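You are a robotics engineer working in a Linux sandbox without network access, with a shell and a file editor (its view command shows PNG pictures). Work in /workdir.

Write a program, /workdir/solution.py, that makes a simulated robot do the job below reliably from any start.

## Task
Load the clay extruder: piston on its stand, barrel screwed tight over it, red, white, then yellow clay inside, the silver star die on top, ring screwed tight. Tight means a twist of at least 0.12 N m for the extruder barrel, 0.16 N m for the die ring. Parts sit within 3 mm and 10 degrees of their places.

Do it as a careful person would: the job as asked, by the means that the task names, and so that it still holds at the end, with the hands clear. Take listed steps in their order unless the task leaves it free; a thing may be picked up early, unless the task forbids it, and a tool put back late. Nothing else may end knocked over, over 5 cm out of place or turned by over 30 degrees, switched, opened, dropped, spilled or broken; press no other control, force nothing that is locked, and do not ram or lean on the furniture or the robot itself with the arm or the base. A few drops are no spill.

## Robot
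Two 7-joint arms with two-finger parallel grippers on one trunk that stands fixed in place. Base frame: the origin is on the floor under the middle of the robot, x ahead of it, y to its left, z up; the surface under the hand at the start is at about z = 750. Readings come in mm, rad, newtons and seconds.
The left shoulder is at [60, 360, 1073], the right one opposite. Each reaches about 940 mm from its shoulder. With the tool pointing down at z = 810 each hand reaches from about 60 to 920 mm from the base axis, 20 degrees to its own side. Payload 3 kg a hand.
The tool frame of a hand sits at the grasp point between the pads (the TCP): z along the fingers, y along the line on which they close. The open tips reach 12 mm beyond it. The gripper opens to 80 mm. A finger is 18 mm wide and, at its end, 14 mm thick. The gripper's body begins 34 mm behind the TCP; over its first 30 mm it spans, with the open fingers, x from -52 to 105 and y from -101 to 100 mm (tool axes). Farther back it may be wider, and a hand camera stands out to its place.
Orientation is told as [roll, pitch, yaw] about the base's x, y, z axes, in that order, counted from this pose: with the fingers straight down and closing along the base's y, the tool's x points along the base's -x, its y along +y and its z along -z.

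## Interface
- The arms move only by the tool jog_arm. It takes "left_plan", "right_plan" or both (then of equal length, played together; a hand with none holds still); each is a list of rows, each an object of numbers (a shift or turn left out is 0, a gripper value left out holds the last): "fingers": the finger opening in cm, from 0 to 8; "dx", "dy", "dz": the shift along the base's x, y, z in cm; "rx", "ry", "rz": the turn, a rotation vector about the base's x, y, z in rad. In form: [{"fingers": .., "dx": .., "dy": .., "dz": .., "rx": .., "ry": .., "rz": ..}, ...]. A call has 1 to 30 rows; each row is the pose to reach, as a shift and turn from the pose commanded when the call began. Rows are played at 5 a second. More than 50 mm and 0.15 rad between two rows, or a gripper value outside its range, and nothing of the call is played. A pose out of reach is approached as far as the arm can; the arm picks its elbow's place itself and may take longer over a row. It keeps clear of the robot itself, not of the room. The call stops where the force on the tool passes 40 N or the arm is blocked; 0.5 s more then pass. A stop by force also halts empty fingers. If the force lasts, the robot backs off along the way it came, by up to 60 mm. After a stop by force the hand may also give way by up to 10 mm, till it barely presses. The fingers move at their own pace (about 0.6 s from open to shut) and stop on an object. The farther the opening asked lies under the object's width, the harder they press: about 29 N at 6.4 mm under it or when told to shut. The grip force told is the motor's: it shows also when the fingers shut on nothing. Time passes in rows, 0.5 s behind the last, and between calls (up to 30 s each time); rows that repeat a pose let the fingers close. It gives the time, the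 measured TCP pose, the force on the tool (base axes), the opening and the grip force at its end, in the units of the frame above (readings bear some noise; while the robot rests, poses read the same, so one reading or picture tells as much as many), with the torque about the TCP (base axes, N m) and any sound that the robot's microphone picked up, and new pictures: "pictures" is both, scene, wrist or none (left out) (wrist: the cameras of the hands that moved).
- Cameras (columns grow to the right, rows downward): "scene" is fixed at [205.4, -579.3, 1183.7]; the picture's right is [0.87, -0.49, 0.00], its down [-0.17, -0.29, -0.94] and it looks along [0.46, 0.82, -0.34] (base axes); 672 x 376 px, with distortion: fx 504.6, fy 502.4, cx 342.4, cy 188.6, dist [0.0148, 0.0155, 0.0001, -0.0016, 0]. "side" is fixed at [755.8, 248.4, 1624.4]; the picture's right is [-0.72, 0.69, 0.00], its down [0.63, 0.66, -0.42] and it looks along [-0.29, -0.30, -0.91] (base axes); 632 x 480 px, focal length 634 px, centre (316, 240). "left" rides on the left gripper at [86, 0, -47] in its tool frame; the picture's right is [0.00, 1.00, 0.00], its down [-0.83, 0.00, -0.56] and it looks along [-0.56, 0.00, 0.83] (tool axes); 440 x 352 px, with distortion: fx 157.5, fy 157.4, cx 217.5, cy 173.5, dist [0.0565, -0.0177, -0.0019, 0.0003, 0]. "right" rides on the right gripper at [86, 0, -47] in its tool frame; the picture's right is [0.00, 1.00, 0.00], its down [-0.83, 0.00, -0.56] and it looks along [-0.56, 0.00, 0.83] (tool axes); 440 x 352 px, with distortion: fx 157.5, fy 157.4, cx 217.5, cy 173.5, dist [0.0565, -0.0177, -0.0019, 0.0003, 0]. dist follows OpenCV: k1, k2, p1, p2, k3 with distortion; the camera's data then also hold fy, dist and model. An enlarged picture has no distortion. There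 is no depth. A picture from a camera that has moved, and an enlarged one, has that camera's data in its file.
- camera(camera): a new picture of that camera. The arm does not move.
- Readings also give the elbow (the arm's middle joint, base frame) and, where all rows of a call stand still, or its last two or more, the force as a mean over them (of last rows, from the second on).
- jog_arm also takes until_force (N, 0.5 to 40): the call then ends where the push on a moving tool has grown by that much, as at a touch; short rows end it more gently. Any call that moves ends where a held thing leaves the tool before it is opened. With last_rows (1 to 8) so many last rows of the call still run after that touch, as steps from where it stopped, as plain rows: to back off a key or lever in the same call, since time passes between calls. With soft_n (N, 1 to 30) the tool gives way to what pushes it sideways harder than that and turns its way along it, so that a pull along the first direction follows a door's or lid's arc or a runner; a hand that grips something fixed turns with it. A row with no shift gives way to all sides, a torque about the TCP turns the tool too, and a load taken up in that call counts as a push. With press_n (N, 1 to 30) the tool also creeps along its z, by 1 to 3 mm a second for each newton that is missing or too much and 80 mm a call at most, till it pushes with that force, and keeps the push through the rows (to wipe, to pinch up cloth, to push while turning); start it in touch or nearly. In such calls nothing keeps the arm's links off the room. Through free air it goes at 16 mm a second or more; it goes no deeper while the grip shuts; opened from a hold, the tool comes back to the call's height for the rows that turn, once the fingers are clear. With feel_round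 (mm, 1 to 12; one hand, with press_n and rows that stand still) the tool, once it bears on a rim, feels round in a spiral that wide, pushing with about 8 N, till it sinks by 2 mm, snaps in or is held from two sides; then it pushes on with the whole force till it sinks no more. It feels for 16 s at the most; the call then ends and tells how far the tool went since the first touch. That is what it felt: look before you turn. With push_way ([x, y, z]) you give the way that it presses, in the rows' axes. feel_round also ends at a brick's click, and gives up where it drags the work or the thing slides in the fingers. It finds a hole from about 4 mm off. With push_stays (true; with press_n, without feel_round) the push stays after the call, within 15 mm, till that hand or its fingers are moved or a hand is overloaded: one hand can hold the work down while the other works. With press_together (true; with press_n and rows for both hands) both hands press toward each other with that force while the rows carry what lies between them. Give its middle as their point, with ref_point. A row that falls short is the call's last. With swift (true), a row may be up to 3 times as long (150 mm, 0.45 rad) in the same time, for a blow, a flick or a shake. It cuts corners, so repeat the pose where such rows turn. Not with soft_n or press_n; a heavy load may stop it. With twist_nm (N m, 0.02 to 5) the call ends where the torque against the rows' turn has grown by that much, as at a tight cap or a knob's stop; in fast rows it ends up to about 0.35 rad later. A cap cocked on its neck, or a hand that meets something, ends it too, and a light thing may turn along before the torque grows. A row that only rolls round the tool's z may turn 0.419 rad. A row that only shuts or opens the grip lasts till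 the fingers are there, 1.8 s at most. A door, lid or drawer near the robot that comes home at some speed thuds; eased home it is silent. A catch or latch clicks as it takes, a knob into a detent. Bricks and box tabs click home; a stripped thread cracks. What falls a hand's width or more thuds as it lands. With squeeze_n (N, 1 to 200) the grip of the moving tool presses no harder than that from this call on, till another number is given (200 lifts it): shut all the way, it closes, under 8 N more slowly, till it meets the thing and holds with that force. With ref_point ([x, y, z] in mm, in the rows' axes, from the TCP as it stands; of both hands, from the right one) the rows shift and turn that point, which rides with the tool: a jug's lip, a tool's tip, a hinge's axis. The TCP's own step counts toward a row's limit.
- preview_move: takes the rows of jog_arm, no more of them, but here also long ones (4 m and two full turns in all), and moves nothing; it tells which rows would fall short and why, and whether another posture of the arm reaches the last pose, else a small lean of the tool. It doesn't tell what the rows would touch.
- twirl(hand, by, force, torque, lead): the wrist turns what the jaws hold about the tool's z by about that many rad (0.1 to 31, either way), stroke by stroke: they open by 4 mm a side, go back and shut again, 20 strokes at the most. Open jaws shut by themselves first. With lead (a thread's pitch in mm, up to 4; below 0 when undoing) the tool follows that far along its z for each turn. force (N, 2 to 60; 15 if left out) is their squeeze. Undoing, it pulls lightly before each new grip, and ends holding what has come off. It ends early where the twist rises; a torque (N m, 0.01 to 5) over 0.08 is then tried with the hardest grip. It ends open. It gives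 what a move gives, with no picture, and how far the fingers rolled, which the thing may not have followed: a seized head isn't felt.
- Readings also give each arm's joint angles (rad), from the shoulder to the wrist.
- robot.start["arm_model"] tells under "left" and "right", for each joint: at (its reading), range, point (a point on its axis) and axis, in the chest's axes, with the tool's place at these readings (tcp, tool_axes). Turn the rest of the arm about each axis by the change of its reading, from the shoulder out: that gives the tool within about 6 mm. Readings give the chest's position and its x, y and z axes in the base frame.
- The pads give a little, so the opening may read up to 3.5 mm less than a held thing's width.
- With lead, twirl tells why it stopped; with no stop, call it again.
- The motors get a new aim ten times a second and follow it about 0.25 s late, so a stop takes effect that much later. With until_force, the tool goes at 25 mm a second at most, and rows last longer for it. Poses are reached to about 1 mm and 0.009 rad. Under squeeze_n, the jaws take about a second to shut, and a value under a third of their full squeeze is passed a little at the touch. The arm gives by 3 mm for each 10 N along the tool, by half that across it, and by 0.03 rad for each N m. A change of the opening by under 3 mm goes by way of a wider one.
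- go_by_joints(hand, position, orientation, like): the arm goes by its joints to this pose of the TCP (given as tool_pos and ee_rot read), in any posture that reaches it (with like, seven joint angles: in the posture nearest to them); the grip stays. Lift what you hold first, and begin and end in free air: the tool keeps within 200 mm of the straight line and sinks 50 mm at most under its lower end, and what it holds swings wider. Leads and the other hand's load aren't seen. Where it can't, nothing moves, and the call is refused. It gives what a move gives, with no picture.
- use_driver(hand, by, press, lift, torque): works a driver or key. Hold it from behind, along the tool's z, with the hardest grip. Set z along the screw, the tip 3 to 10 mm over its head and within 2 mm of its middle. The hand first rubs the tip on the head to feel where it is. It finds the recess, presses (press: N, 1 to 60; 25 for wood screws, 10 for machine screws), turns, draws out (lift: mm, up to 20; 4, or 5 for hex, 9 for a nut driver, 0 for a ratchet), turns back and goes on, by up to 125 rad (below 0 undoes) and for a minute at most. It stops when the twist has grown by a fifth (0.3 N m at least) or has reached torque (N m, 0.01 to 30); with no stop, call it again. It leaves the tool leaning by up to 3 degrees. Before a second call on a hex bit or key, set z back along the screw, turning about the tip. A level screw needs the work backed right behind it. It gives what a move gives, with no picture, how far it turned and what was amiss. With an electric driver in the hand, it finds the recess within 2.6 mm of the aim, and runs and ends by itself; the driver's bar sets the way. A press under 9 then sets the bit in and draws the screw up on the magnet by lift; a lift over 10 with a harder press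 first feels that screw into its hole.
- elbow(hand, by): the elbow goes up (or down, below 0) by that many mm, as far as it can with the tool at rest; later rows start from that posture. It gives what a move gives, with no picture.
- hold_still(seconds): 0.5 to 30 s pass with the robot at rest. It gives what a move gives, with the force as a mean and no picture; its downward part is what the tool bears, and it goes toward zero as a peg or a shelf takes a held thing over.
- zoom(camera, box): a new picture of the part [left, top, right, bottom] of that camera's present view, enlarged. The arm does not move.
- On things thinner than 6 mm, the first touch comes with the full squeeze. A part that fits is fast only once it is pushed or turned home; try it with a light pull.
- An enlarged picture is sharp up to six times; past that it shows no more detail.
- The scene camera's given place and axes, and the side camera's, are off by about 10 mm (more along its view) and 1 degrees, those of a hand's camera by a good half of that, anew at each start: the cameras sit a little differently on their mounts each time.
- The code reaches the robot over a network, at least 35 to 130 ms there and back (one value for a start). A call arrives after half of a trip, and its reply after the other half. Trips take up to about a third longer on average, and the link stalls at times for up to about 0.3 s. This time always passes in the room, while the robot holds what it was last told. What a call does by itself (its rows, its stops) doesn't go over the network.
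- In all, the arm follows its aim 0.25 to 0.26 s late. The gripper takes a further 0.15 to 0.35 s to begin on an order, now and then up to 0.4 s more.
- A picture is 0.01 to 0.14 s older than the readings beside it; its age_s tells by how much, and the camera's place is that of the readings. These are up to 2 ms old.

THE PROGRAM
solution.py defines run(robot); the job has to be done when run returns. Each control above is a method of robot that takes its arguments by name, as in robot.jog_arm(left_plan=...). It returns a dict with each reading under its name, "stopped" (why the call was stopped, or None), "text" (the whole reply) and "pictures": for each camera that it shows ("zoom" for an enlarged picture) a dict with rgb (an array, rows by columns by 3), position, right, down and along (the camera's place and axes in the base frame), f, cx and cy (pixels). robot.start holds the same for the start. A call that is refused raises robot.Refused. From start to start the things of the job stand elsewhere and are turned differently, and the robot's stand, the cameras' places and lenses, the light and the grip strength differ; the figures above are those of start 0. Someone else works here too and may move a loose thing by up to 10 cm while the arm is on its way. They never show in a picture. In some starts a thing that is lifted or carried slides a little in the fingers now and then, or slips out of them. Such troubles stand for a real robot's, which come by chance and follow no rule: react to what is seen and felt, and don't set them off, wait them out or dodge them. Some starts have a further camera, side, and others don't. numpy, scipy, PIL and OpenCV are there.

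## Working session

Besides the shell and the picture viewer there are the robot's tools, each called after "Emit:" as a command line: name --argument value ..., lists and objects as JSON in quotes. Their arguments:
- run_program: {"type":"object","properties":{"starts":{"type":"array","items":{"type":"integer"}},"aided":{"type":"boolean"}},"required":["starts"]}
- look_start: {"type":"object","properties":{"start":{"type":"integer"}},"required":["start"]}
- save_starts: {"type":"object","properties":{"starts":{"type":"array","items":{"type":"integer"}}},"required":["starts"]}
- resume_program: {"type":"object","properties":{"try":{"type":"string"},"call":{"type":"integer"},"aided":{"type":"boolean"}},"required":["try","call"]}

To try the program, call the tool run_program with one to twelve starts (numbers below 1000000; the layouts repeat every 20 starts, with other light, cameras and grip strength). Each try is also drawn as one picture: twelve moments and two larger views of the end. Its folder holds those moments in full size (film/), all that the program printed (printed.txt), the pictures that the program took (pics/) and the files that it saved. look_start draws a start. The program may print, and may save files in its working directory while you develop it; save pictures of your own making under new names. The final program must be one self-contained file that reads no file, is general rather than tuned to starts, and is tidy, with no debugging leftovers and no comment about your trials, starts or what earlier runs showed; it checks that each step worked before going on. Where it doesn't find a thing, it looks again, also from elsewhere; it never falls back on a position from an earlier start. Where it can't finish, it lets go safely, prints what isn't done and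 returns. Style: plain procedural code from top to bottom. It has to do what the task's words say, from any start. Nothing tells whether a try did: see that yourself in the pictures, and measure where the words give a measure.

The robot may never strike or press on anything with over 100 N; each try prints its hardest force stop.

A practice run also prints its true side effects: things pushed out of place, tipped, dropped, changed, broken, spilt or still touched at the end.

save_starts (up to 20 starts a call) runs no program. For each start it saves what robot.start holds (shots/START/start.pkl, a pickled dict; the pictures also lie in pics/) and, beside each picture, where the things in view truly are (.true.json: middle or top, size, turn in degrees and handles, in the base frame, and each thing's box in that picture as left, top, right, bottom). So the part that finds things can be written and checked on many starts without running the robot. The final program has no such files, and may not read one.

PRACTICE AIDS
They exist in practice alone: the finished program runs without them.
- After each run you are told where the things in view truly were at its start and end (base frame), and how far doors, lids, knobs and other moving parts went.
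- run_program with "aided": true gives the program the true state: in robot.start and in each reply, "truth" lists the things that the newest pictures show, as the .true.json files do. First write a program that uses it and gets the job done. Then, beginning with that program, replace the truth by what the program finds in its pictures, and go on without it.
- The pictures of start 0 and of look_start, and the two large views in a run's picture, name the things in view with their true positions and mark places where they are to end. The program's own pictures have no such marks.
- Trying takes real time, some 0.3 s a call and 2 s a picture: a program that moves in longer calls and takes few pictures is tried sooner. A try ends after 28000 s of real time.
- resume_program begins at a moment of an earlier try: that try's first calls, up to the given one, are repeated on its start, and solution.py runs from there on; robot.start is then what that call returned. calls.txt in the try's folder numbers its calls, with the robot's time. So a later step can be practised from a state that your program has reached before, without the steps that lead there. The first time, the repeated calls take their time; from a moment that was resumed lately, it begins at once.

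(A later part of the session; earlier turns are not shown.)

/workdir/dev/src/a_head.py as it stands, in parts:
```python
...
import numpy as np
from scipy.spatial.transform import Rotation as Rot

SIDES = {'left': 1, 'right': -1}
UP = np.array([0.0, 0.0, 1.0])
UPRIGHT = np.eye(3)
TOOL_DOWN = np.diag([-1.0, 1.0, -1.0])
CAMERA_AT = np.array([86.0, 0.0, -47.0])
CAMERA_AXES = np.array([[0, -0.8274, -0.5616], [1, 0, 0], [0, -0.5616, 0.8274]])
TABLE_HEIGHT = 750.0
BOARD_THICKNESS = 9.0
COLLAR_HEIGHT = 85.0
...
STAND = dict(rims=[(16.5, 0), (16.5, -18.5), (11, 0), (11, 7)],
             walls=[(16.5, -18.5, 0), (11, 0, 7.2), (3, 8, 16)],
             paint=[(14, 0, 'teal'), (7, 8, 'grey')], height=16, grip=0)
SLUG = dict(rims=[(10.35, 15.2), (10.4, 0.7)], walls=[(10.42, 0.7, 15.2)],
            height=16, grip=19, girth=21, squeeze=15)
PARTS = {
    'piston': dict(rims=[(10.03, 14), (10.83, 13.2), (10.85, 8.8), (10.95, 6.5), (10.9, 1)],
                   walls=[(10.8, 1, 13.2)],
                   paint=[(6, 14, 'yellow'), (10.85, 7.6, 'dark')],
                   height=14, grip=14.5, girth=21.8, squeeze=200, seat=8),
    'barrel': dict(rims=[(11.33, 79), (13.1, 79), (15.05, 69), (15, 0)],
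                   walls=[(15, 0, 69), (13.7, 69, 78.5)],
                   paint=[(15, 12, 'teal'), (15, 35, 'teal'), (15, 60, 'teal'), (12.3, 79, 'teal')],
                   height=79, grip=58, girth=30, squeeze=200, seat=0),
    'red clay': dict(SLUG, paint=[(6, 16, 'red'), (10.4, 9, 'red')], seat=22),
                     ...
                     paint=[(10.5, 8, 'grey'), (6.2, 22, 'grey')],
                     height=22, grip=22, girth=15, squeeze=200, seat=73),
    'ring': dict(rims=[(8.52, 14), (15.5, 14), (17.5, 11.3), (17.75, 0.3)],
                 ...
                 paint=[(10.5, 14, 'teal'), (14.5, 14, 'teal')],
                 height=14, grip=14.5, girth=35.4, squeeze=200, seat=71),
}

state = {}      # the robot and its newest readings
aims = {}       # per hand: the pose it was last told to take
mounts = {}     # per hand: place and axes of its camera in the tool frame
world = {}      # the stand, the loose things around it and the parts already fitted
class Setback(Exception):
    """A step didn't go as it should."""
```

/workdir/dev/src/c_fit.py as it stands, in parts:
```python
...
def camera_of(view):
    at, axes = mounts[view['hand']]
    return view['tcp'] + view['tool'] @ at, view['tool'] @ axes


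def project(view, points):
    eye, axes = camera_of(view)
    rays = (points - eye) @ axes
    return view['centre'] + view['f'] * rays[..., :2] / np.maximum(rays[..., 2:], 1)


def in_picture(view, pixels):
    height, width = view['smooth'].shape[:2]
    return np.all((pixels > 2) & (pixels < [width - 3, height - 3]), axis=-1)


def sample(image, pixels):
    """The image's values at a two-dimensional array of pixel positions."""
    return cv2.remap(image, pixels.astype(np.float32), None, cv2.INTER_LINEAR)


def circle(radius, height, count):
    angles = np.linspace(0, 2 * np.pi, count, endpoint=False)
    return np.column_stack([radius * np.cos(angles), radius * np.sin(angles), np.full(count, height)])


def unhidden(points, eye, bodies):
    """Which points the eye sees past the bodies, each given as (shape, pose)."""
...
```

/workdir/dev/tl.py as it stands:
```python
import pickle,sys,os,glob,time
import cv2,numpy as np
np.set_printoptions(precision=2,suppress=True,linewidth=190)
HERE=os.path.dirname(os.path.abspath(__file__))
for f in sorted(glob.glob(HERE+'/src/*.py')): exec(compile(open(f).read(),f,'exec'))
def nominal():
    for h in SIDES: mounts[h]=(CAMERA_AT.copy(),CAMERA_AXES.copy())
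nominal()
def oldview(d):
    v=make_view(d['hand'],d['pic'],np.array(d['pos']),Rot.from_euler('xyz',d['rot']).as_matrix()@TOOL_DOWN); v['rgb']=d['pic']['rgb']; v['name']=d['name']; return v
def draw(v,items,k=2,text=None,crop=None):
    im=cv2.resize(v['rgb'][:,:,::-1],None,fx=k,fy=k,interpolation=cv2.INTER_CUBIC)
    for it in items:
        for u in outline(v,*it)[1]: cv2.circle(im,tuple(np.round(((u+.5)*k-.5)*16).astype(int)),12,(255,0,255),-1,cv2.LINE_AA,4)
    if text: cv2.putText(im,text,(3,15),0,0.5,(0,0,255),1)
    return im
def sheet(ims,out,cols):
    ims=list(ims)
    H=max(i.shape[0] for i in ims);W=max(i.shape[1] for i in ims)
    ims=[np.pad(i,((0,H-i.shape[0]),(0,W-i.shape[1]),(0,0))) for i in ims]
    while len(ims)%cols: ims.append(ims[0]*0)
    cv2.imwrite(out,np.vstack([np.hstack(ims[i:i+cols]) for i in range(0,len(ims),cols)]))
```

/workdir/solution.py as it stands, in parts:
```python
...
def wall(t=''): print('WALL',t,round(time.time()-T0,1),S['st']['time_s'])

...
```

```bash
cd /workdir/dev; cat > src/b_move.py <<'E'


# ---------------------------------------------------------------- moving

def call(name, **arguments):
    reply = getattr(state['robot'], name)(**arguments)
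    state['now'].update(reply)
    return reply


def attitude(pose):
    """A hand's turn: its yaw about the vertical, then its lean as a rotation vector."""
    return Rot.from_euler('z', pose['yaw']) * Rot.from_rotvec(pose['lean'])


def measured(hand):
    """The TCP and the tool's axes as they read."""
    turn = Rot.from_euler('xyz', state['now'][hand + '_ee_rot'])
    return np.array(state['now'][hand + '_tool_pos']), turn.as_matrix() @ TOOL_DOWN


def from_shoulder(hand, point):
    """Level distance and bearing of a point from the hand's shoulder."""
    x, y = point[:2] - np.array(state['arms'][hand]['point'][0][:2])
    return np.hypot(x, y), np.arctan2(y, x)


def wrist_sign(hand):
    return np.sign(state['wrist_sign'][hand])


def yaw_range(hand, point):
    """The yaws that the wrist can take over a point, with a margin."""
    low, high = np.sort(wrist_sign(hand) * np.array(state['arms'][hand]['range'][6]))
    return from_shoulder(hand, point)[1] + np.array([low + 0.35, high - 0.35])


def aim_as_measured(hand):
    tcp = measured(hand)[0]
    roll, pitch, yaw = state['now'][hand + '_ee_rot']
    wound = from_shoulder(hand, tcp)[1] + wrist_sign(hand) * state['now'][hand + '_joint angles'][6]
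    yaw += 2 * np.pi * round((wound - yaw) / (2 * np.pi))
    aims[hand] = dict(pos=tcp, yaw=yaw, lean=Rot.from_euler('xy', [roll, pitch]).as_rotvec())


def play(hand, poses, fingers, options):
    """Send one call's rows. Returns why it was cut short, or None."""
    start, rows = aims[hand], []
    for pose in poses:
        turn = (attitude(pose) * attitude(start).inv()).as_rotvec()
        values = [*(pose['pos'] - start['pos']) / 10, *turn]
        rows.append(dict(zip(('dx', 'dy', 'dz', 'rx', 'ry', 'rz'), map(float, values))))
    if fingers is not None:
        rows[0]['fingers'] = float(fingers) / 10
    stopped = call('jog_arm', **{hand + '_plan': rows}, **options)['stopped']
    miss = measured(hand)[0] - poses[-1]['pos']
    if stopped or 'press_n' in options or np.linalg.norm(miss) > 3:
        aim_as_measured(hand)
    else:
        travelled = np.linalg.norm(poses[-1]['pos'] - start['pos']) > 15
        aims[hand] = dict(poses[-1], pos=poses[-1]['pos'] + 0.25 * travelled * miss)
    if not stopped and 'press_n' not in options and np.linalg.norm(miss) > 6:
        return 'the arm fell short'
    return stopped


def attempt(hand, *goals, fingers=None, step=45.0, turn=0.14, rest=1, **options):
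    """Go through the goals, each a dict of pos, yaw or lean. Returns why it stopped, or None."""
    last, poses = aims[hand], []
    for goal in goals:
        goal = {**last, **goal}
        angle = np.linalg.norm([goal['yaw'] - last['yaw'], np.linalg.norm(goal['lean'] - last['lean'])])
        count = int(np.ceil(max(np.linalg.norm(goal['pos'] - last['pos']) / step, angle / turn)))
        poses += [{key: last[key] + (goal[key] - last[key]) * (row + 1) / count for key in last}
                  for row in range(count)]
        last = goal
    poses += [last] * rest
    for first in range(0, len(poses), 30):
        stopped = play(hand, poses[first:first + 30], fingers, options)
        if stopped:
            return stopped
    return None


def move(hand, *goals, **options):
    """Like attempt, for moves that nothing should stop."""
    stopped = attempt(hand, *goals, **options)
    if stopped:
        raise Setback(stopped)


def at_height(point, height):
    return np.array([point[0], point[1], height])


def safe_height():
    """A TCP height at which the fingers and what they hold pass over everything."""
    hang = PARTS[world['held']]['grip'] if world['held'] else 12
    return world['stand'][2] + assembly()['height'] + hang + 25


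def travel(hand, pos, yaw, lean=np.zeros(3), fingers=None):
    """Go up, across and down to a pose."""
    here = aims[hand]['pos']
    height = max(safe_height(), min(here[2], pos[2]))
    goals = [dict(pos=at_height(here, height))] if here[2] < height else []
    goals += [dict(pos=at_height(pos, max(height, pos[2])), yaw=yaw, lean=lean), dict(pos=pos)]
    move(hand, *goals, fingers=fingers)


def park(hand):
    spot = np.array([480.0, 380.0 * SIDES[hand], TABLE_HEIGHT + 300])
    if np.linalg.norm(aims[hand]['pos'] - spot) > 10:
        travel(hand, spot, 0.0)


def make_room(hand):
    """Take the other hand out of this one's way."""
    park('right' if hand == 'left' else 'left')


def working_yaw(hand):
    """The yaw at the stand that has the camera on the hand's own side."""
    return from_shoulder(hand, world['stand'])[1] - 1.75 * SIDES[hand]
E
cat > src/d_find.py <<'E'


# ---------------------------------------------------------------- finding things

def look(hand, point=None, size=None):
    """An enlarged picture, about size mm high, round the point; without one, the whole view."""
    lens, (tcp, tool), (at, axes) = state['lenses'][hand], measured(hand), mounts[hand]
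    limits = np.array(lens['rgb'].shape[1::-1])
    middle, half = limits / 2, limits / 2
    if point is not None:
        ray = (point - tcp - tool @ at) @ tool @ axes
        middle = np.array([lens['cx'], lens['cy']]) + lens['f'] * ray[:2] / ray[2]
        share = size * lens['f'] * np.linalg.norm(ray) / ray[2] ** 2 / limits[1]
        half = limits / 2 * np.clip(share, 1 / 6, 1)
        middle = np.clip(middle, half, limits - half)
    box = [int(value) for value in (*(middle - half), *(middle + half))]
    return make_view(hand, call('zoom', camera=hand, box=box)['pictures']['zoom'], tcp, tool)


def ramp(values, low, high):
    return np.clip((values - low) / (high - low), 0, 1)


def colour_map(view, colour):
    """How well each pixel has the colour, from 0 to 1. The board's wood sets the brightness."""
    if 'colours' not in view:
        red, green, blue = cv2.split(view['smooth'])
        warm, yellow = red - green, green - blue
        wood = (np.abs(warm - 0.16) < 0.09) & (np.abs(yellow - 0.27) < 0.09)
        light = green - np.median(green[wood] if wood.mean() > 0.03 else green)
        plain = ramp(np.maximum(np.abs(warm), np.abs(yellow)), 0.2, 0.13)
        view['colours'] = dict(
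            teal=ramp(warm, -0.1, -0.4) * ramp(yellow, -0.35, -0.15),
            red=ramp(warm, 0.35, 0.6) * ramp(yellow, -0.25, -0.12),
            yellow=ramp(yellow, 0.45, 0.7), dark=ramp(light, -0.15, -0.55),
            white=plain * ramp(light, 0.05, 0.25), grey=plain * ramp(light, -0.55, -0.35),
            black=plain * ramp(light, -0.3, -0.45))
    return view['colours'][colour]


def colour_match(view, shape, pose, others=()):
    """How well the picture has the shape's colours where the pose puts them."""
    matches = []
    for radius, height, colour in shape['paint']:
        points = pose[0] + circle(radius, height, 24) @ pose[1].T
        pixels = project(view, points)
        facing = unhidden(points, camera_of(view)[0], [(shape, pose)])
        seen = facing & in_picture(view, pixels) & unhidden(points, camera_of(view)[0], others)
        if facing.any():
            values = sample(colour_map(view, colour), pixels[None])[0] * seen
            matches.append(np.percentile(values[facing], 60))
    return float(np.mean(matches))


def recognise(view, shape, pose, search, others=()):
    """Fit an upright thing near a pose. Returns where it is and how sure that is, from 0 to 1."""
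    pose, share = fit([view], shape, pose, (search, 0, 0), search, others)
    return pose, share * colour_match(view, shape, pose, others)


def table_grid(centre, height, reach):
    """Points 2 mm apart on a level plane."""
    xs, ys = (np.arange(-span, span + 1, 2.0) for span in reach)
    return np.stack(np.meshgrid(centre[0] + xs, centre[1] + ys, [height]), -1)[:, :, 0]


def seen_on(view, image, grid, blur):
    """The image as it lies on the grid's plane, blurred by so many mm."""
    return cv2.GaussianBlur(sample(image, project(view, grid)), (0, 0), blur / 2)


def peaks(response, grid, count, least):
    tops = (response == cv2.dilate(response, np.ones((11, 11)))) & (response > least)
    return grid[tops][np.argsort(-response[tops])[:count]]


def likely_spots(view, shape):
    """Places on the board where the picture shows a compact thing in the shape's colour."""
    grid = table_grid(world['stand'], board_height(), (230, 340))
    colour = colour_map(view, shape['paint'][0][2])
    edges = np.tanh(np.linalg.norm(np.dstack(view['slopes']), axis=-1) / 0.1)
    fill = sum(seen_on(view, colour, grid + UP * shape['height'] * part, 6) for part in (0.4, 0.7, 1)) / 3
    return peaks(fill * seen_on(view, edges, grid + UP * shape['height'], 9), grid, 5, 0.03)


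def board_height():
    return world['stand'][2] - COLLAR_HEIGHT


def assembly():
    """The stand with the parts fitted so far, as one shape with its foot at the collar's top."""
    whole = dict(STAND)
    for part in (PARTS[name] for name in world['fitted']):
        seat = part['seat']
        whole['rims'] = whole['rims'] + [(radius, seat + z) for radius, z in part['rims']]
        whole['walls'] = whole['walls'] + [(radius, seat + low, seat + high) for radius, low, high in part['walls']]
        whole['height'] = max(whole['height'], seat + part['height'])
    return whole


def stand_body():
    return assembly(), (world['stand'], UPRIGHT)


def identify(views, names):
    """Tell which of the named things stands where. Returns the poses of those that are found."""
    sightings = []
    for view in views:
        for row, name in enumerate(names):
            for spot in likely_spots(view, THINGS[name]):
                pose, score = recognise(view, THINGS[name], (spot, UPRIGHT), 9, [stand_body()])
                if score > 0.2:
                    sightings.append((score, row, id(view), pose))
    places, scores, poses = [], {}, {}
    for score, row, source, pose in sorted(sightings, key=lambda sighting: -sighting[0]):
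        near = [index for index, place in enumerate(places) if np.linalg.norm(place - pose[0]) < 14]
        if not near:
            places.append(pose[0])
        key = row, near[0] if near else len(places) - 1
        scores.setdefault(key, {}).setdefault(source, score)
        poses.setdefault(key, pose)
    table = np.zeros((len(names), len(places)))
    for key, by_view in scores.items():
        table[key] = sum(score ** 2 for score in by_view.values())
    return {names[row]: poses[row, column] for row, column in zip(*linear_sum_assignment(-table))
            if table[row, column] > 0.4 ** 2}


def plate_turn(views):
    """The bearing of the stand's column from its axis, by the outline of the black foot plate."""
    def frame(margin):
        corners = np.array([[-40, -55], [50, -55], [50, 55], [-40, 55]])
        corners = corners + margin * np.sign(corners)
        edge = np.vstack([np.linspace(corners[side - 1], corners[side], 20) for side in range(4)])
        return np.column_stack([edge, np.full(len(edge), 8 - COLLAR_HEIGHT)])
    turns = np.radians(np.arange(-180, 180, 2))
    rotations = Rot.from_euler('z', turns).as_matrix().transpose(0, 2, 1)
    merit = sum(sign * sample(colour_map(view, 'black'), project(view, world['stand'] + frame(margin) @ rotations))
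                for view in views for margin, sign in ((-4, 1), (4, -1)))
    return turns[merit.mean(1).argmax()]


def pose_for_view(hand, point, offset, turn, pitch=0.0):
    """Go where the point lies at the offset in the tool frame, turned from the arm's bearing."""
    pose = dict(yaw=from_shoulder(hand, point)[1] + turn * SIDES[hand], lean=np.array([0, pitch, 0]))
    return point - attitude(pose).apply(TOOL_DOWN @ offset), pose['yaw'], pose['lean']


def find_stand():
    """Find the teal collar over the black plate, from where the hands are and then from elsewhere."""
    for spot in (None, (600, 150), (450, 300), (700, 350)):
        for hand, side in SIDES.items():
            if spot:
                make_room(hand)
                travel(hand, np.array([spot[0], spot[1] * side, TABLE_HEIGHT + 300]), 0.0)
            view = look(hand)
            grid = table_grid((650, 0), world['stand'][2], (400, 600))
            response = seen_on(view, colour_map(view, 'teal'), grid - UP * 8, 10)
            response *= seen_on(view, colour_map(view, 'black'), grid - UP * (COLLAR_HEIGHT - 10), 25) ** 2
            for place in peaks(response, grid, 2, 0.03):
                if confirm_stand('left' if place[1] > 0 else 'right', place):
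                    return
    raise Setback('the stand is not to be seen')


def confirm_stand(hand, place):
    make_room(hand)
    top = place + UP * assembly()['height']
    travel(hand, *pose_for_view(hand, top, (60, 0, 100), -1.75))
    view = look(hand, top - UP * 15, 130)
    pose, share = fit([view], assembly(), (place, UPRIGHT), (30, 2, 0), 35)
    if share < 0.45 or colour_match(view, STAND, pose) < 0.4:
        return False
    world['stand'] = at_height(pose[0], place[2])
    return True


def calibrate(hand, height_spread):
    """Find how the camera sits on the hand, and the collar's place, from views all round the collar."""
    make_room(hand)
    for _ in range(3):
        views = []
        for offset, turn, pitch in (((86, 0, 75), -1.75, 0), ((0, 0, 45), -1.75, 0), ((0, 70, 60), 0, 0),
                                    ((0, -60, 70), 0, -0.4), ((0, 0, 45), 1.3, 0)):
            pos, yaw, lean = pose_for_view(hand, world['stand'], offset, turn, pitch)
            (move(hand, dict(pos=pos, yaw=yaw, lean=lean)) if views else travel(hand, pos, yaw, lean))
            views.append(look(hand, world['stand'], 75))
        mounts[hand] = CAMERA_AT, CAMERA_AXES
        pose, share = fit(views, STAND, (world['stand'], UPRIGHT), (10, height_spread, 0), 14, calibrate=True)
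        if share > 0.55 and all(fit([view], STAND, pose, (0, 0, 0), 0)[1] > 0.4 for view in views):
            world['stand'] = pose[0]
            return
        mounts[hand] = CAMERA_AT, CAMERA_AXES
        find_stand()
    raise Setback('the views of the stand do not agree')


def survey_views(hand, shift=(0, 0)):
    """Two pictures of the board from the hand's side of the stand."""
    side, middle = SIDES[hand], at_height(world['stand'], board_height())
    make_room(hand)
    travel(hand, middle + [shift[0] - 50, (shift[1] + 125) * side, 235], 0.0)
    return [look(hand, middle + [-25, across * side, 0], 280) for across in (150, -30)]


def survey(wanted):
    """Map the loose things, looking again from elsewhere while the wanted one is missing."""
    names = [name for name in THINGS if name not in world['fitted']]
    views = []
    for shift in ((0, 0), (-70, 90), (50, -70)):
        for hand in sorted(SIDES, key=lambda hand: abs(aims[hand]['pos'][1])):
            views += survey_views(hand, shift)
        world['loose'] = identify(views, names)
        world['turn'] = plate_turn(views)
        if wanted in world['loose']:
            return
    raise Setback(f'the {wanted} is not to be seen')
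E
cat > src/e_work.py <<'E'


# ---------------------------------------------------------------- picking up

def obstacles(name):
    """Everything but the named part, as upright discs: x, y, radius and height over the board."""
    discs = [(0, 0, 17, COLLAR_HEIGHT + assembly()['height']), (-33, 0, 8, 48)]
    discs += [(x, y, 8, COLLAR_HEIGHT) for x in (20, 32, 44) for y in (-6, 6)]
    discs += [(x, y, 8, 12) for x in np.linspace(-33, 43, 9) for y in np.linspace(-48, 48, 11)]
    discs = np.array(discs, float)
    discs[:, :2] = world['stand'][:2] + discs[:, :2] @ Rot.from_euler('z', world['turn']).as_matrix()[:2, :2].T
    loose = [(*foot[:2], max(wall[0] for wall in THINGS[other]['walls']), THINGS[other]['height'])
             for other, (foot, _) in world['loose'].items() if other != name]
    return np.vstack([discs, *loose])


def clearance(discs, tcp, yaw, opening):
    """The least gap, in the measure of what is comfortable, between the discs and a hand that comes down there."""
    half = opening / 2
    # x from, x to, y to either side, underside over the TCP, comfortable gap
    pieces = ((-10, 10, half + 14, -12, 8), (-12, 12, half + 27, 10, 8), (-28, 28, 102, 34, 16),
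              (-56, 114, 19, 40, 16), (-48, 48, 102, 95, 16))
    local = (discs[:, :2] - tcp[:2]) @ (Rot.from_euler('z', yaw).as_matrix() @ TOOL_DOWN)[:2, :2]
    gaps = [1.0]
    for back, front, width, underside, comfortable in pieces:
        outside = np.column_stack([np.maximum(back - local[:, 0], local[:, 0] - front), np.abs(local[:, 1]) - width])
        gap = np.linalg.norm(np.maximum(outside, 0), axis=1) - discs[:, 2]
        gaps += list(gap[discs[:, 3] + 3 > tcp[2] - board_height() + underside] / comfortable)
    return min(gaps)


def plan_grasp(name):
    """The hand and yaw that take the part with the most room to spare and the least ado."""
    part, discs, choices = PARTS[name], obstacles(name), []
    tcp = world['loose'][name][0] + UP * part['grip']
    for hand in SIDES:
        stretch = max(from_shoulder(hand, point)[0] for point in (tcp, world['stand']))
        effort = from_shoulder(hand, tcp)[0] / 1000 + max(stretch - 775, 0) / 10
        for yaw in np.arange(*yaw_range(hand, tcp), 0.1):
            room = clearance(discs, tcp, yaw, part['girth'] + 10)
            choices.append((room - effort - 0.03 * abs(yaw - working_yaw(hand)), room, hand, yaw))
    _, room, hand, yaw = max(choices)
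    if room < 0.05:
        raise Setback(f'there is no room for the hand at the {name}')
    return hand, yaw


def check_undisturbed(hand, name):
    """From above the part: it and its neighbours must still be where they were seen."""
    spot = world['loose'][name][0]
    view = look(hand, spot, 220)
    for other, pose in world['loose'].items():
        top = pose[0] + UP * THINGS[other]['height']
        around = [stand_body()] + [(THINGS[key], at) for key, at in world['loose'].items() if key != other]
        rim = top + circle(15, 0, 8)
        in_sight = in_picture(view, project(view, rim)).all() and unhidden(rim, camera_of(view)[0], around).all()
        if in_sight and np.linalg.norm(pose[0] - spot) < 120:
            if recognise(view, THINGS[other], pose, 3, around)[1] < 0.15:
                raise Setback(f'the {other} has been moved')


def check_holding(hand, part):
    width = state['now'][hand + '_width']
    if not part['girth'] - 4 < width < part['girth'] + 1.5:
        raise Setback(f'the fingers are {width} mm apart')


def in_tool_frame(hand, pose):
    tcp, tool = measured(hand)
    return (pose[0] - tcp) @ tool, tool.T @ pose[1]


def in_base_frame(hand, pose):
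    tcp, tool = measured(hand)
    return tcp + tool @ pose[0], tool @ pose[1]


def look_at(hand, part, pose):
    return look(hand, pose[0] + pose[1][:, 2] * part['height'] / 2, max(1.25 * part['height'], 2 * part['girth'], 48))


def pick(name):
    """Take the part off the board. Returns the hand that holds it."""
    part = PARTS[name]
    hand, yaw = plan_grasp(name)
    pose = world['loose'][name]
    make_room(hand)
    travel(hand, at_height(pose[0], max(safe_height(), board_height() + 150)), yaw, fingers=part['girth'] + 10)
    check_undisturbed(hand, name)
    move(hand, dict(pos=pose[0] + UP * (part['height'] + 30)))
    pose, score = recognise(look_at(hand, part, pose), part, pose, 6)
    if score < 0.4:
        raise Setback(f'the {name} is not where it was seen')
    world['loose'][name] = pose
    move(hand, dict(pos=pose[0] + UP * (part['height'] + 20)), dict(pos=pose[0] + UP * part['grip']),
         step=5, until_force=6)
    move(hand, fingers=0, rest=2, squeeze_n=part['squeeze'])
    check_holding(hand, part)
    pose, share = fit([look_at(hand, part, pose)], part, pose, (3, 0, 0), 2)
    if share < 0.4:
        raise Setback(f'the {name} does not sit well between the fingers')
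    world['held'], world['hold'] = name, in_tool_frame(hand, pose)
    return hand


# ---------------------------------------------------------------- putting in place

def check_hold(hand, others=()):
    """Look at the held part and note it if it has slid or tipped between the fingers."""
    part = PARTS[world['held']]
    check_holding(hand, part)
    expected = in_base_frame(hand, world['hold'])
    view = look_at(hand, part, expected)
    pose, share = fit([view], part, expected, (0.15, 0.15, 0.004), 0, others)
    starts = [(expected, 10)]
    if share < 0.5:
        tcp, tool = measured(hand)
        for angle in (-0.6, -0.3, 0.3, 0.6):
            tip = Rot.from_rotvec(angle * tool[:, 1]).as_matrix()
            starts.append(((tcp + tip @ (expected[0] - tcp), tip @ expected[1]), 10))
    loose, loose_share = max((fit([view], part, start, (2, 5, 0.2), search, others) for start, search in starts),
                             key=lambda result: result[1])
    if loose_share > share + 0.08:
        pose, share = loose, loose_share
        world['hold'] = in_tool_frame(hand, pose)
    if share < 0.3:
        raise Setback(f"the {world['held']} cannot be made out between the fingers")
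    return pose


def holding_upright(foot, yaw):
    """The hand's pose that has the held part upright with its foot at this point."""
    axis = TOOL_DOWN @ world['hold'][1][:, 2]
    swing = np.cross(axis, UP)
    pose = dict(yaw=yaw, lean=swing / np.sinc(np.arccos(min(axis[2], 1)) / np.pi))
    return dict(pose, pos=foot - attitude(pose).apply(TOOL_DOWN @ world['hold'][0]))


def locate_stand(hand):
    """Measure the stand's axis by its top, past the part that hangs over it."""
    shape, pose = stand_body()
    held = [(PARTS[world['held']], in_base_frame(hand, world['hold']))]
    view = look(hand, pose[0] + UP * (shape['height'] - 12), 60)
    pose, share = fit([view], shape, pose, (5, 0, 0), 8, held)
    if share < 0.45:
        raise Setback('the stand is not where it was seen')
    world['stand'] = pose[0]


def centre_over_stand(hand, height, yaw):
    """Bring the held part's foot onto the stand's axis at this height over the collar."""
    for nudge in range(4):
        foot = world['stand'] + UP * (height + 1.5 * (nudge % 2))
        move(hand, holding_upright(foot, yaw), step=10)
        miss = (in_base_frame(hand, world['hold'])[0] - foot) * [1, 1, 0]
        if np.linalg.norm(miss) < 0.55:
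            return
        aims[hand]['pos'] = aims[hand]['pos'] + 0.6 * miss


def insert(hand, name):
    """Lower the held part onto or into the extruder; where it catches on a rim, look and aim again."""
    part, yaw = PARTS[name], working_yaw(hand)
    top = assembly()['height']
    travel(hand, **holding_upright(world['stand'] + UP * (top + 20), yaw))
    for trial in range(6):
        check_hold(hand)
        locate_stand(hand)
        centre_over_stand(hand, top + 2, yaw)
        goal = aims[hand]['pos'] - UP * (in_base_frame(hand, world['hold'])[0][2] - world['stand'][2] - part['rest'])
        stopped = attempt(hand, dict(pos=goal), step=1.0, until_force=4)
        check_holding(hand, part)
        height = in_base_frame(hand, world['hold'])[0][2] - world['stand'][2]
        if 'clay' not in name or stopped and (height < top - 1.2 or trial > 1):
            attempt(hand, rest=8, press_n=5)
        foot, axes = check_hold(hand, [stand_body()])
        if foot[2] - world['stand'][2] < part['rest'] + part['slack'] and axes[2, 2] > np.cos(0.15):
            world['stand'][:2] = foot[:2]
            return
        move(hand, dict(pos=aims[hand]['pos'] + UP * (world['stand'][2] + top + 20 - foot[2])), step=10)
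    raise Setback(f'the {name} does not go in')


def let_go(hand, opening):
    world['held'] = None
    move(hand, fingers=opening, rest=2)


def screw(hand, name):
    """Turn the part down its thread, stroke by stroke, pushing so that the stand stays put."""
    part = PARTS[name]
    low, high = yaw_range(hand, world['stand'])
    opening = part['girth'] + 10
    centre = world['stand'] + UP * (part['seat'] + part['turning_grip'])
    move(hand, dict(pos=centre, lean=np.zeros(3)), step=10)
    for stroke in range(12):
        move(hand, dict(yaw=high), turn=0.4)
        move(hand, dict(pos=centre + UP * 2), dict(pos=centre), rest=0)
        move(hand, fingers=0, rest=1, squeeze_n=200)
        check_holding(hand, part)
        stopped = attempt(hand, dict(yaw=low), turn=0.3, rest=0, press_n=8, twist_nm=0.08)
        tight = False
        while stopped and aims[hand]['yaw'] > low + 0.2 and not tight:
            stopped = attempt(hand, dict(yaw=aims[hand]['yaw'] - 0.12), turn=0.03, rest=2, press_n=10, push_stays=True) or True
            tight = abs(state['now'][hand + '_moment'][2]) > part['twist']
        let_go(hand, opening)
        if tight:
            return
    raise Setback(f'the {name} does not come tight')


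def inspect(hand, name):
    """Look from the side and from above whether the part sits where it belongs."""
    part, shape = PARTS[name], assembly()
    top = world['stand'] + UP * max(shape['height'], part['seat'] + part['height'])
    views = []
    for offset in ((0, 0, 38), (86, 0, 38)):
        pos, yaw, lean = pose_for_view(hand, top, offset, -1.75)
        travel(hand, pos, yaw, lean, fingers=60)
        views.append(look(hand, top - UP * 10, 60))
    seat = world['stand'] + UP * part['seat']
    inside = 'clay' in name
    pose, share = fit(views[inside:], part, (seat, UPRIGHT), (2, 4, 0 if inside else 0.1), 4)
    print('INSPECT', name, pose[0] - seat, np.degrees(pose[1][:2, 2]), share, colour_match(views[1], part, pose))
    world['fitted'].append(name)
    pose, share = fit(views, assembly(), (world['stand'], UPRIGHT), (3, 0, 0), 4)
    world['stand'] = pose[0]


def fit_part(name):
    hand = pick(name)
    insert(hand, name)
    let_go(hand, PARTS[name]['girth'] + 10)
    del world['loose'][name]
    if 'twist' in PARTS[name]:
        screw(hand, name)
    inspect(hand, name)


def make_safe():
    for hand in SIDES:
        aim_as_measured(hand)
        if state['now'][hand + '_finger_force'] > 2:
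            let_go(hand, min(state['now'][hand + '_width'] + 10, 80))
    world['held'] = None


def begin(robot):
    state.update(robot=robot, now=dict(robot.start), arms=robot.start['arm_model'], lenses=robot.start['pictures'])
    state['wrist_sign'] = {hand: state['arms'][hand]['axis'][6][2] for hand in SIDES}
    world.update(stand=np.array([0, 0, TABLE_HEIGHT + BOARD_THICKNESS + COLLAR_HEIGHT]),
                 loose={}, fitted=[], held=None)
    for hand in SIDES:
        mounts[hand] = CAMERA_AT, CAMERA_AXES
        aim_as_measured(hand)


def prepare():
    find_stand()
    first, second = sorted(SIDES, key=lambda hand: abs(aims[hand]['pos'][1]))
    calibrate(first, 10)
    calibrate(second, 0)


def load(name):
    for trial in range(4):
        try:
            if trial or name not in world['loose']:
                survey(name)
            fit_part(name)
            return
        except Setback as reason:
            print(f'Setback with the {name}: {reason}')
            make_safe()
    raise Setback(f'the {name} could not be fitted')


def run(robot):
    begin(robot)
    try:
        prepare()
        for name in PARTS:
            load(name)
        print('The extruder is loaded.')
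    except (Setback, robot.Refused) as reason:
        missing = ', '.join(name for name in PARTS if name not in world['fitted'])
        print(f'Not done: {missing} ({reason}).')
    for hand in SIDES:
        park(hand)
E
python3 - <<'E'
import re
p='src/a_head.py'; s=open(p).read()
s=s.replace("from scipy.spatial","from scipy.optimize import linear_sum_assignment\nfrom scipy.spatial")
s=s.replace("height=16, grip=19, girth=21, squeeze=15)","height=16, grip=19, girth=21, squeeze=15, rest=73.3, slack=2.5)")
s=s.replace("squeeze=200, seat=8)","squeeze=200, seat=8, rest=8, slack=1.5)")
s=s.replace("squeeze=200, seat=0)","squeeze=200, seat=0, rest=5, slack=2.5, turning_grip=52, twist=0.2)")
s=s.replace("squeeze=200, seat=73)","squeeze=200, seat=73, rest=73, slack=1.5)")
s=s.replace("squeeze=200, seat=71),\n}","squeeze=200, seat=71, rest=76.3, slack=1.5, turning_grip=11, twist=0.24),\n}\nTHINGS = {**PARTS, 'square die': dict(PARTS['star die'], paint=[(10.5, 8, 'black'), (6.2, 22, 'black')])}")
s=s.replace("paint=[(15, 12, 'teal'), (15, 35, 'teal'), (15, 60, 'teal'), (12.3, 79, 'teal')]","paint=[(12.3, 79, 'teal'), (9, 79, 'teal'), (15, 60, 'teal')]")
open(p,'w').write(s)
E
cat > debug.py <<'E'


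# ======== development only ========
import pickle as _pk, time as _time, copy as _copy, sys as _sys, traceback as _tb
np.set_printoptions(precision=2,suppress=True,linewidth=200)
_LOG=open('log.txt','w'); _VIEWS=[]; _SNAP={}; _N=[0]; _T0=_time.time(); _pr=print
def _log(*a): _pr(*a,file=_LOG); _LOG.flush()
def print(*a):
    _log('PRINT',*a)
    if not str(a[0]).startswith('INSPECT'): _pr(f"[{_N[0]} {state['now'].get('time_s')}]",*a)
def _where():
    f=_sys._getframe(2); names=[]
    while f:
        n=f.f_code.co_name
        if n not in('play','attempt','move','run','_run','<module>','_call','_look','_fit','<genexpr>','<listcomp>','load','fit_part','_wrapped') and f.f_globals is globals(): names.append(n)
        f=f.f_back
    return '<'.join(names[:3])
_call0=call
def _call(name,**kw):
    r=_call0(name,**kw); _N[0]+=1
    if name=='jog_arm':
        h='left' if 'left_plan' in kw else 'right'; n=state['now']
        opts={k:v for k,v in kw.items() if not k.endswith('_plan')}
        heard=[l for l in r['text'].split('\n') if 'heard' in l]
        _log(_N[0],n['time_s'],_where(),h[0].upper(),len(kw[h+'_plan']),kw[h+'_plan'][0].get('fingers',''),opts or '','pos',n[h+'_tool_pos'],'rot',n[h+'_ee_rot'],'F',r.get(h+'_mean force',n[h+'_force']),'M',n[h+'_moment'],'w',n[h+'_width'],n[h+'_finger_force'],'j7',n[h+'_joint angles'][6],(r['stopped'] or '')[:110],*heard)
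    elif name!='zoom': _log(_N[0],name,kw,r['text'][:300].replace('\n',' | '))
    return r
call=_call
_mv0=make_view
def make_view(hand,picture,tcp,tool):
    v=_mv0(hand,picture,tcp,tool); v['n']=_N[0]
    _VIEWS.append(dict(n=_N[0],hand=hand,tcp=tcp,tool=tool,where=_where(),png=cv2.imencode('.png',picture['rgb'])[1],pic={k:x for k,x in picture.items() if k!='rgb'},world=_copy.deepcopy(world),mounts=_copy.deepcopy(mounts),width=state['now'][hand+'_width'],truth=state['now'].get('truth'),fits=[]))
    return v
_fit0=fit
def _fit(views,shape,pose,spread,search,others=(),calibrate=False):
    p,q=_fit0(views,shape,pose,spread,search,others,calibrate); w=_where()
    if 'identify' not in w:
        _log('     fit',[v['n'] for v in views],w,'at',p[0],'d',p[0]-pose[0],'tilt',np.degrees(p[1][:2,2]),'q',round(q,2))
        if calibrate: m=mounts[views[0]['hand']]; _log('     mount',m[0],Rot.from_matrix(CAMERA_AXES.T@m[1]).as_rotvec()*1000)
        for v in views:
            for d in _VIEWS:
                if d['n']==v['n']: d['fits'].append((w,shape,p,list(others),q,_copy.deepcopy(mounts)))
    return p,q
fit=_fit
_id0=identify
def identify(*a,**k):
    r=_id0(*a,**k); _log('     identify',{n:(p[0].round(1).tolist(),round(p[1][2,2],2)) for n,p in r.items()}); return r
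_load0=load
def load(name):
    _SNAP[name]=dict(n=_N[0],world=_copy.deepcopy(world),mounts=_copy.deepcopy(mounts),aims=_copy.deepcopy(aims),state={k:v for k,v in state.items() if k not in('robot','now')},now={k:v for k,v in state['now'].items() if k!='pictures'})
    _log('======',name,'call',_N[0],'wall',round(_time.time()-_T0)); return _load0(name)
_run0=run
def run(robot):
    try: _run0(robot)
    except Exception: _pr(_tb.format_exc()); _log(_tb.format_exc())
    finally:
        _log('wall',round(_time.time()-_T0)); _pk.dump(dict(views=_VIEWS,snap=_SNAP),open('debug.pkl','wb'))
E
cat > build.sh <<'E'
#!/bin/bash
cd /workdir/dev
if [ "$1" = clean ]; then cat src/*.py > ../solution.py; else cat src/*.py debug.py $1 > ../solution.py; fi
python3 -m py_compile ../solution.py && wc -l ../solution.py
E
chmod +x build.sh; ./build.sh
cat > t7.py <<'E'
from tl import *
for s in range(1,13):
    D=pickle.load(open(f'../runs/011_start{s}/survey.pkl','rb')); T=D[0]
    st=[t for t in T if t['name']=='extruder stand'][0]['centre']
    world.update(stand=np.array([700,st[1],843.6]),fitted=[],held=None)
    V=[oldview(d) for d in D[1:] if d['name'].startswith('survey')]
    t=time.time(); r=identify(V,list(THINGS)); out=[]
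    for n,p in r.items():
        tt=min(T,key=lambda t:np.linalg.norm(np.array(t['centre'][:2])-p[0][:2]))
        out.append(f"{n}->{tt['name'].split()[-1]} {np.linalg.norm(np.array(tt['centre'][:2])-p[0][:2]):.0f}")
    print(s,len(r),round(time.time()-t,1),np.degrees(plate_turn(V)).round(),' | '.join(out))
E
python3 t7.py
```

```text
893 ../solution.py
1 8 2.1 0.0 piston->piston 5 | barrel->barrel 5 | red clay->slug 5 | white clay->slug 2 | yellow clay->slug 5 | star die->die 5 | ring->ring 6 | square die->die 5
2 8 2.4 0.0 piston->piston 8 | barrel->barrel 8 | red clay->slug 8 | white clay->slug 5 | yellow clay->slug 4 | star die->die 6 | ring->ring 9 | square die->die 6
3 8 2.6 6.0 piston->piston 8 | barrel->barrel 10 | red clay->slug 9 | white clay->slug 8 | yellow clay->slug 8 | star die->die 5 | ring->ring 9 | square die->die 4
4 8 2.6 2.0 piston->piston 2 | barrel->barrel 6 | red clay->slug 6 | white clay->slug 3 | yellow clay->slug 5 | star die->die 2 | ring->ring 5 | square die->die 1
5 8 2.6 10.0 piston->piston 4 | barrel->barrel 10 | red clay->slug 9 | white clay->slug 10 | yellow clay->slug 11 | star die->die 9 | ring->ring 13 | square die->die 11
6 8 2.7 0.0 piston->piston 7 | barrel->barrel 8 | red clay->slug 7 | white clay->slug 7 | yellow clay->slug 9 | star die->die 9 | ring->ring 9 | square die->die 6
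7 8 2.7 4.0 piston->piston 5 | barrel->barrel 3 | red clay->slug 11 | white clay->slug 4 | yellow clay->slug 4 | star die->die 9 | ring->ring 8 | square die->die 3
8 8 2.7 2.0 piston->piston 6 | barrel->barrel 3 | red clay->slug 7 | white clay->slug 7 | yellow clay->slug 9 | star die->die 8 | ring->ring 6 | square die->die 9
9 8 2.6 2.0 piston->piston 7 | barrel->barrel 9 | red clay->slug 5 | white clay->slug 7 | yellow clay->slug 8 | star die->die 7 | ring->ring 10 | square die->die 7
10 8 2.5 2.0 piston->piston 5 | barrel->barrel 6 | red clay->slug 12 | white clay->slug 5 | yellow clay->slug 5 | star die->die 5 | ring->ring 12 | square die->die 5
11 8 2.6 0.0 piston->piston 11 | barrel->barrel 9 | red clay->slug 9 | white clay->slug 7 | yellow clay->slug 5 | star die->die 6 | ring->ring 8 | square die->die 6
12 8 2.5 2.0 piston->piston 8 | barrel->barrel 8 | red clay->slug 6 | white clay->slug 5 | yellow clay->slug 7 | star die->die 5 | ring->ring 10 | square die->die 5
```

```bash
cd /workdir/dev; cat > t8.py <<'E'
from tl import *
import json
for s in range(20):
    st=pickle.load(open(f'../shots/{s}/start.pkl','rb'))
    class R: start=st
    begin(R)
    T={}
    for f in glob.glob(f'../shots/{s}/pics/*.true.json'):
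        j=json.load(open(f)); j=j if isinstance(j,list) else j.get('things',j)
        for t in j:
            if 'size' in t: T[(t['name'],tuple(t['centre']))]=t
    slugs=['red clay','white clay','yellow clay']; world['loose']={}
    for (n,c),t in T.items():
        if n=='extruder stand': world['stand']=np.array([700,c[1],843.6])
        n={'extruder barrel':'barrel','die ring':'ring'}.get(n,n)
        if n=='clay slug': n=slugs.pop()
        if n in THINGS: world['loose'][n]=(np.array([c[0],c[1],758.6]),UPRIGHT)
    world['turn']=0; out=[]
    # stand search in the start pictures
    for hand in SIDES:
        view=make_view(hand,st['pictures'][hand],*measured(hand))
        grid = table_grid((650, 0), world['stand'][2], (400, 600))
        response = seen_on(view, colour_map(view, 'teal'), grid - UP * 8, 10)
        response *= seen_on(view, colour_map(view, 'black'), grid - UP * (COLLAR_HEIGHT - 10), 25) ** 2
        out.append(f"{(peaks(response,grid,2,0.03)-world['stand'])[:,:2].round().astype(int).tolist()} {response.max():.2f}")
    for n in PARTS:
        if n not in world['loose']: out.append('?'); continue
        h,y=plan_grasp(n); tcp=world['loose'][n][0]+UP*PARTS[n]['grip']
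        out.append(f"{h[0]}{y:5.1f} {clearance(obstacles(n),tcp,y,PARTS[n]['girth']+10):.2f}")
        del world['loose'][n]; world['fitted'].append(n)
    print(s,' | '.join(out))
E
python3 t8.py
```

```text
0 [[-8, 2]] 0.50 | [[-12, -6]] 0.49 | l -2.3 0.91 | l -2.3 1.00 | l -2.3 1.00 | r  2.3 1.00 | l -1.6 1.00 | r  2.3 1.00 | l -2.2 1.00
1 [[-12, 0]] 0.53 | [[-20, -8], [-32, 50]] 0.54 | r  0.9 1.00 | l -2.2 1.00 | l -3.0 1.00 | r  2.2 1.00 | r  1.7 1.00 | r  2.3 1.00 | l -2.3 1.00
2 [[-8, 8]] 0.51 | [[-6, -2], [-32, 56]] 0.55 | l -2.3 1.00 | l -2.2 1.00 | r  2.3 1.00 | l -0.1 1.00 | l -2.1 1.00 | r  1.7 1.00 | l -3.1 1.00
3 [[-14, 0]] 0.52 | [[-4, 8], [-50, 40]] 0.59 | l -1.0 1.00 | l -2.3 1.00 | r  1.6 1.00 | r  0.3 0.97 | r  1.7 1.00 | r  2.3 1.00 | l -1.9 1.00Traceback (most recent call last):
  File "/workdir/dev/t8.py", line 28, in <module>
    h,y=plan_grasp(n); tcp=world['loose'][n][0]+UP*PARTS[n]['grip']
        ~~~~~~~~~~^^^
  File "/workdir/dev/src/e_work.py", line 44, in plan_grasp
    raise Setback(f'there is no room for the hand at the {name}')
tl.Setback: there is no room for the hand at the yellow clay
```

Emit:
run_program --starts '[0]' --aided true

```text
start 0: the program ran to its end; ended at 302 s after 161 calls; force stops 0; side effects: none; picture: runs/013_start0/film.png
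truly, at the start (base frame, mm): piston middle [739.0, 104.0, 766.0], turned 81.0 degrees; clay slug middle [601.0, 109.0, 767.0], turned -100.0 degrees; clay slug middle [594.0, -111.0, 767.0], turned -56.0 degrees; clay slug middle [664.0, 182.0, 767.0], turned -147.0 degrees; star die middle [698.0, -138.0, 770.0], turned -134.0 degrees; extruder barrel middle [597.0, 32.0, 798.0], turned -24.0 degrees; die ring middle [599.0, 188.0, 766.0], turned -43.0 degrees; square die middle [635.0, -148.0, 770.0], turned -90.0 degrees; notebook middle [615.0, 385.0, 756.0], turned 7.0 degrees; scale power key middle [781.0, -324.0, 772.0], slid to -0.0 (shut 0.0, open 2.0); extruder stand middle [705.0, 20.0, 809.0], turned -90.0 degrees; clay work board middle [670.0, 20.0, 754.0], turned -90.0 degrees; scale tare key middle [778.0, -418.0, 772.0], slid to -0.0 (shut 0.0, open 2.0)
truly, at the end (base frame, mm): piston middle [699.0, 20.0, 859.0], turned 85.0 degrees; clay slug middle [601.0, 109.0, 767.0], turned -100.0 degrees; clay slug middle [594.0, -111.0, 767.0], turned -56.0 degrees; clay slug middle [664.0, 182.0, 767.0], turned -147.0 degrees; star die middle [698.0, -138.0, 770.0], turned -134.0 degrees; extruder barrel middle [699.0, 20.0, 885.0], turned 69.0 degrees; die ring middle [599.0, 188.0, 766.0], turned -43.0 degrees; notebook middle [615.0, 385.0, 756.0], turned 7.0 degrees; square die middle [635.0, -148.0, 770.0], turned -90.0 degrees; scale tare key middle [778.0, -418.0, 772.0], slid to -0.0 (shut 0.0, open 2.0); scale power key middle [781.0, -324.0, 772.0], slid to -0.0 (shut 0.0, open 2.0)
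truly, parts that move: scale power key slides from 0 (shut) to 2 (open) mm: -0 at the start, -0 to -0 on the way, -0 at the end; scale tare key slides from 0 (shut) to 2 (open) mm: -0 at the start, -0 to -0 on the way, -0 at the end; top pedestal drawer slides from 0 (shut) to 455 (open) mm: 0 at the start, 0 to 0 on the way, 0 at the end; dial turns from 0 (shut) to 355 (open) degrees: 0 at the start, 0 to 0 on the way, 0 at the end
[131 240.1] Setback with the barrel: the barrel does not come tight
[140 259.0] Setback with the barrel: the barrel has been moved
[150 278.3] Setback with the barrel: the barrel has been moved
[160 297.3] Setback with the barrel: the barrel has been moved
[160 297.3] Not done: barrel, red clay, white clay, yellow clay, star die, ring (the barrel could not be fitted).
```

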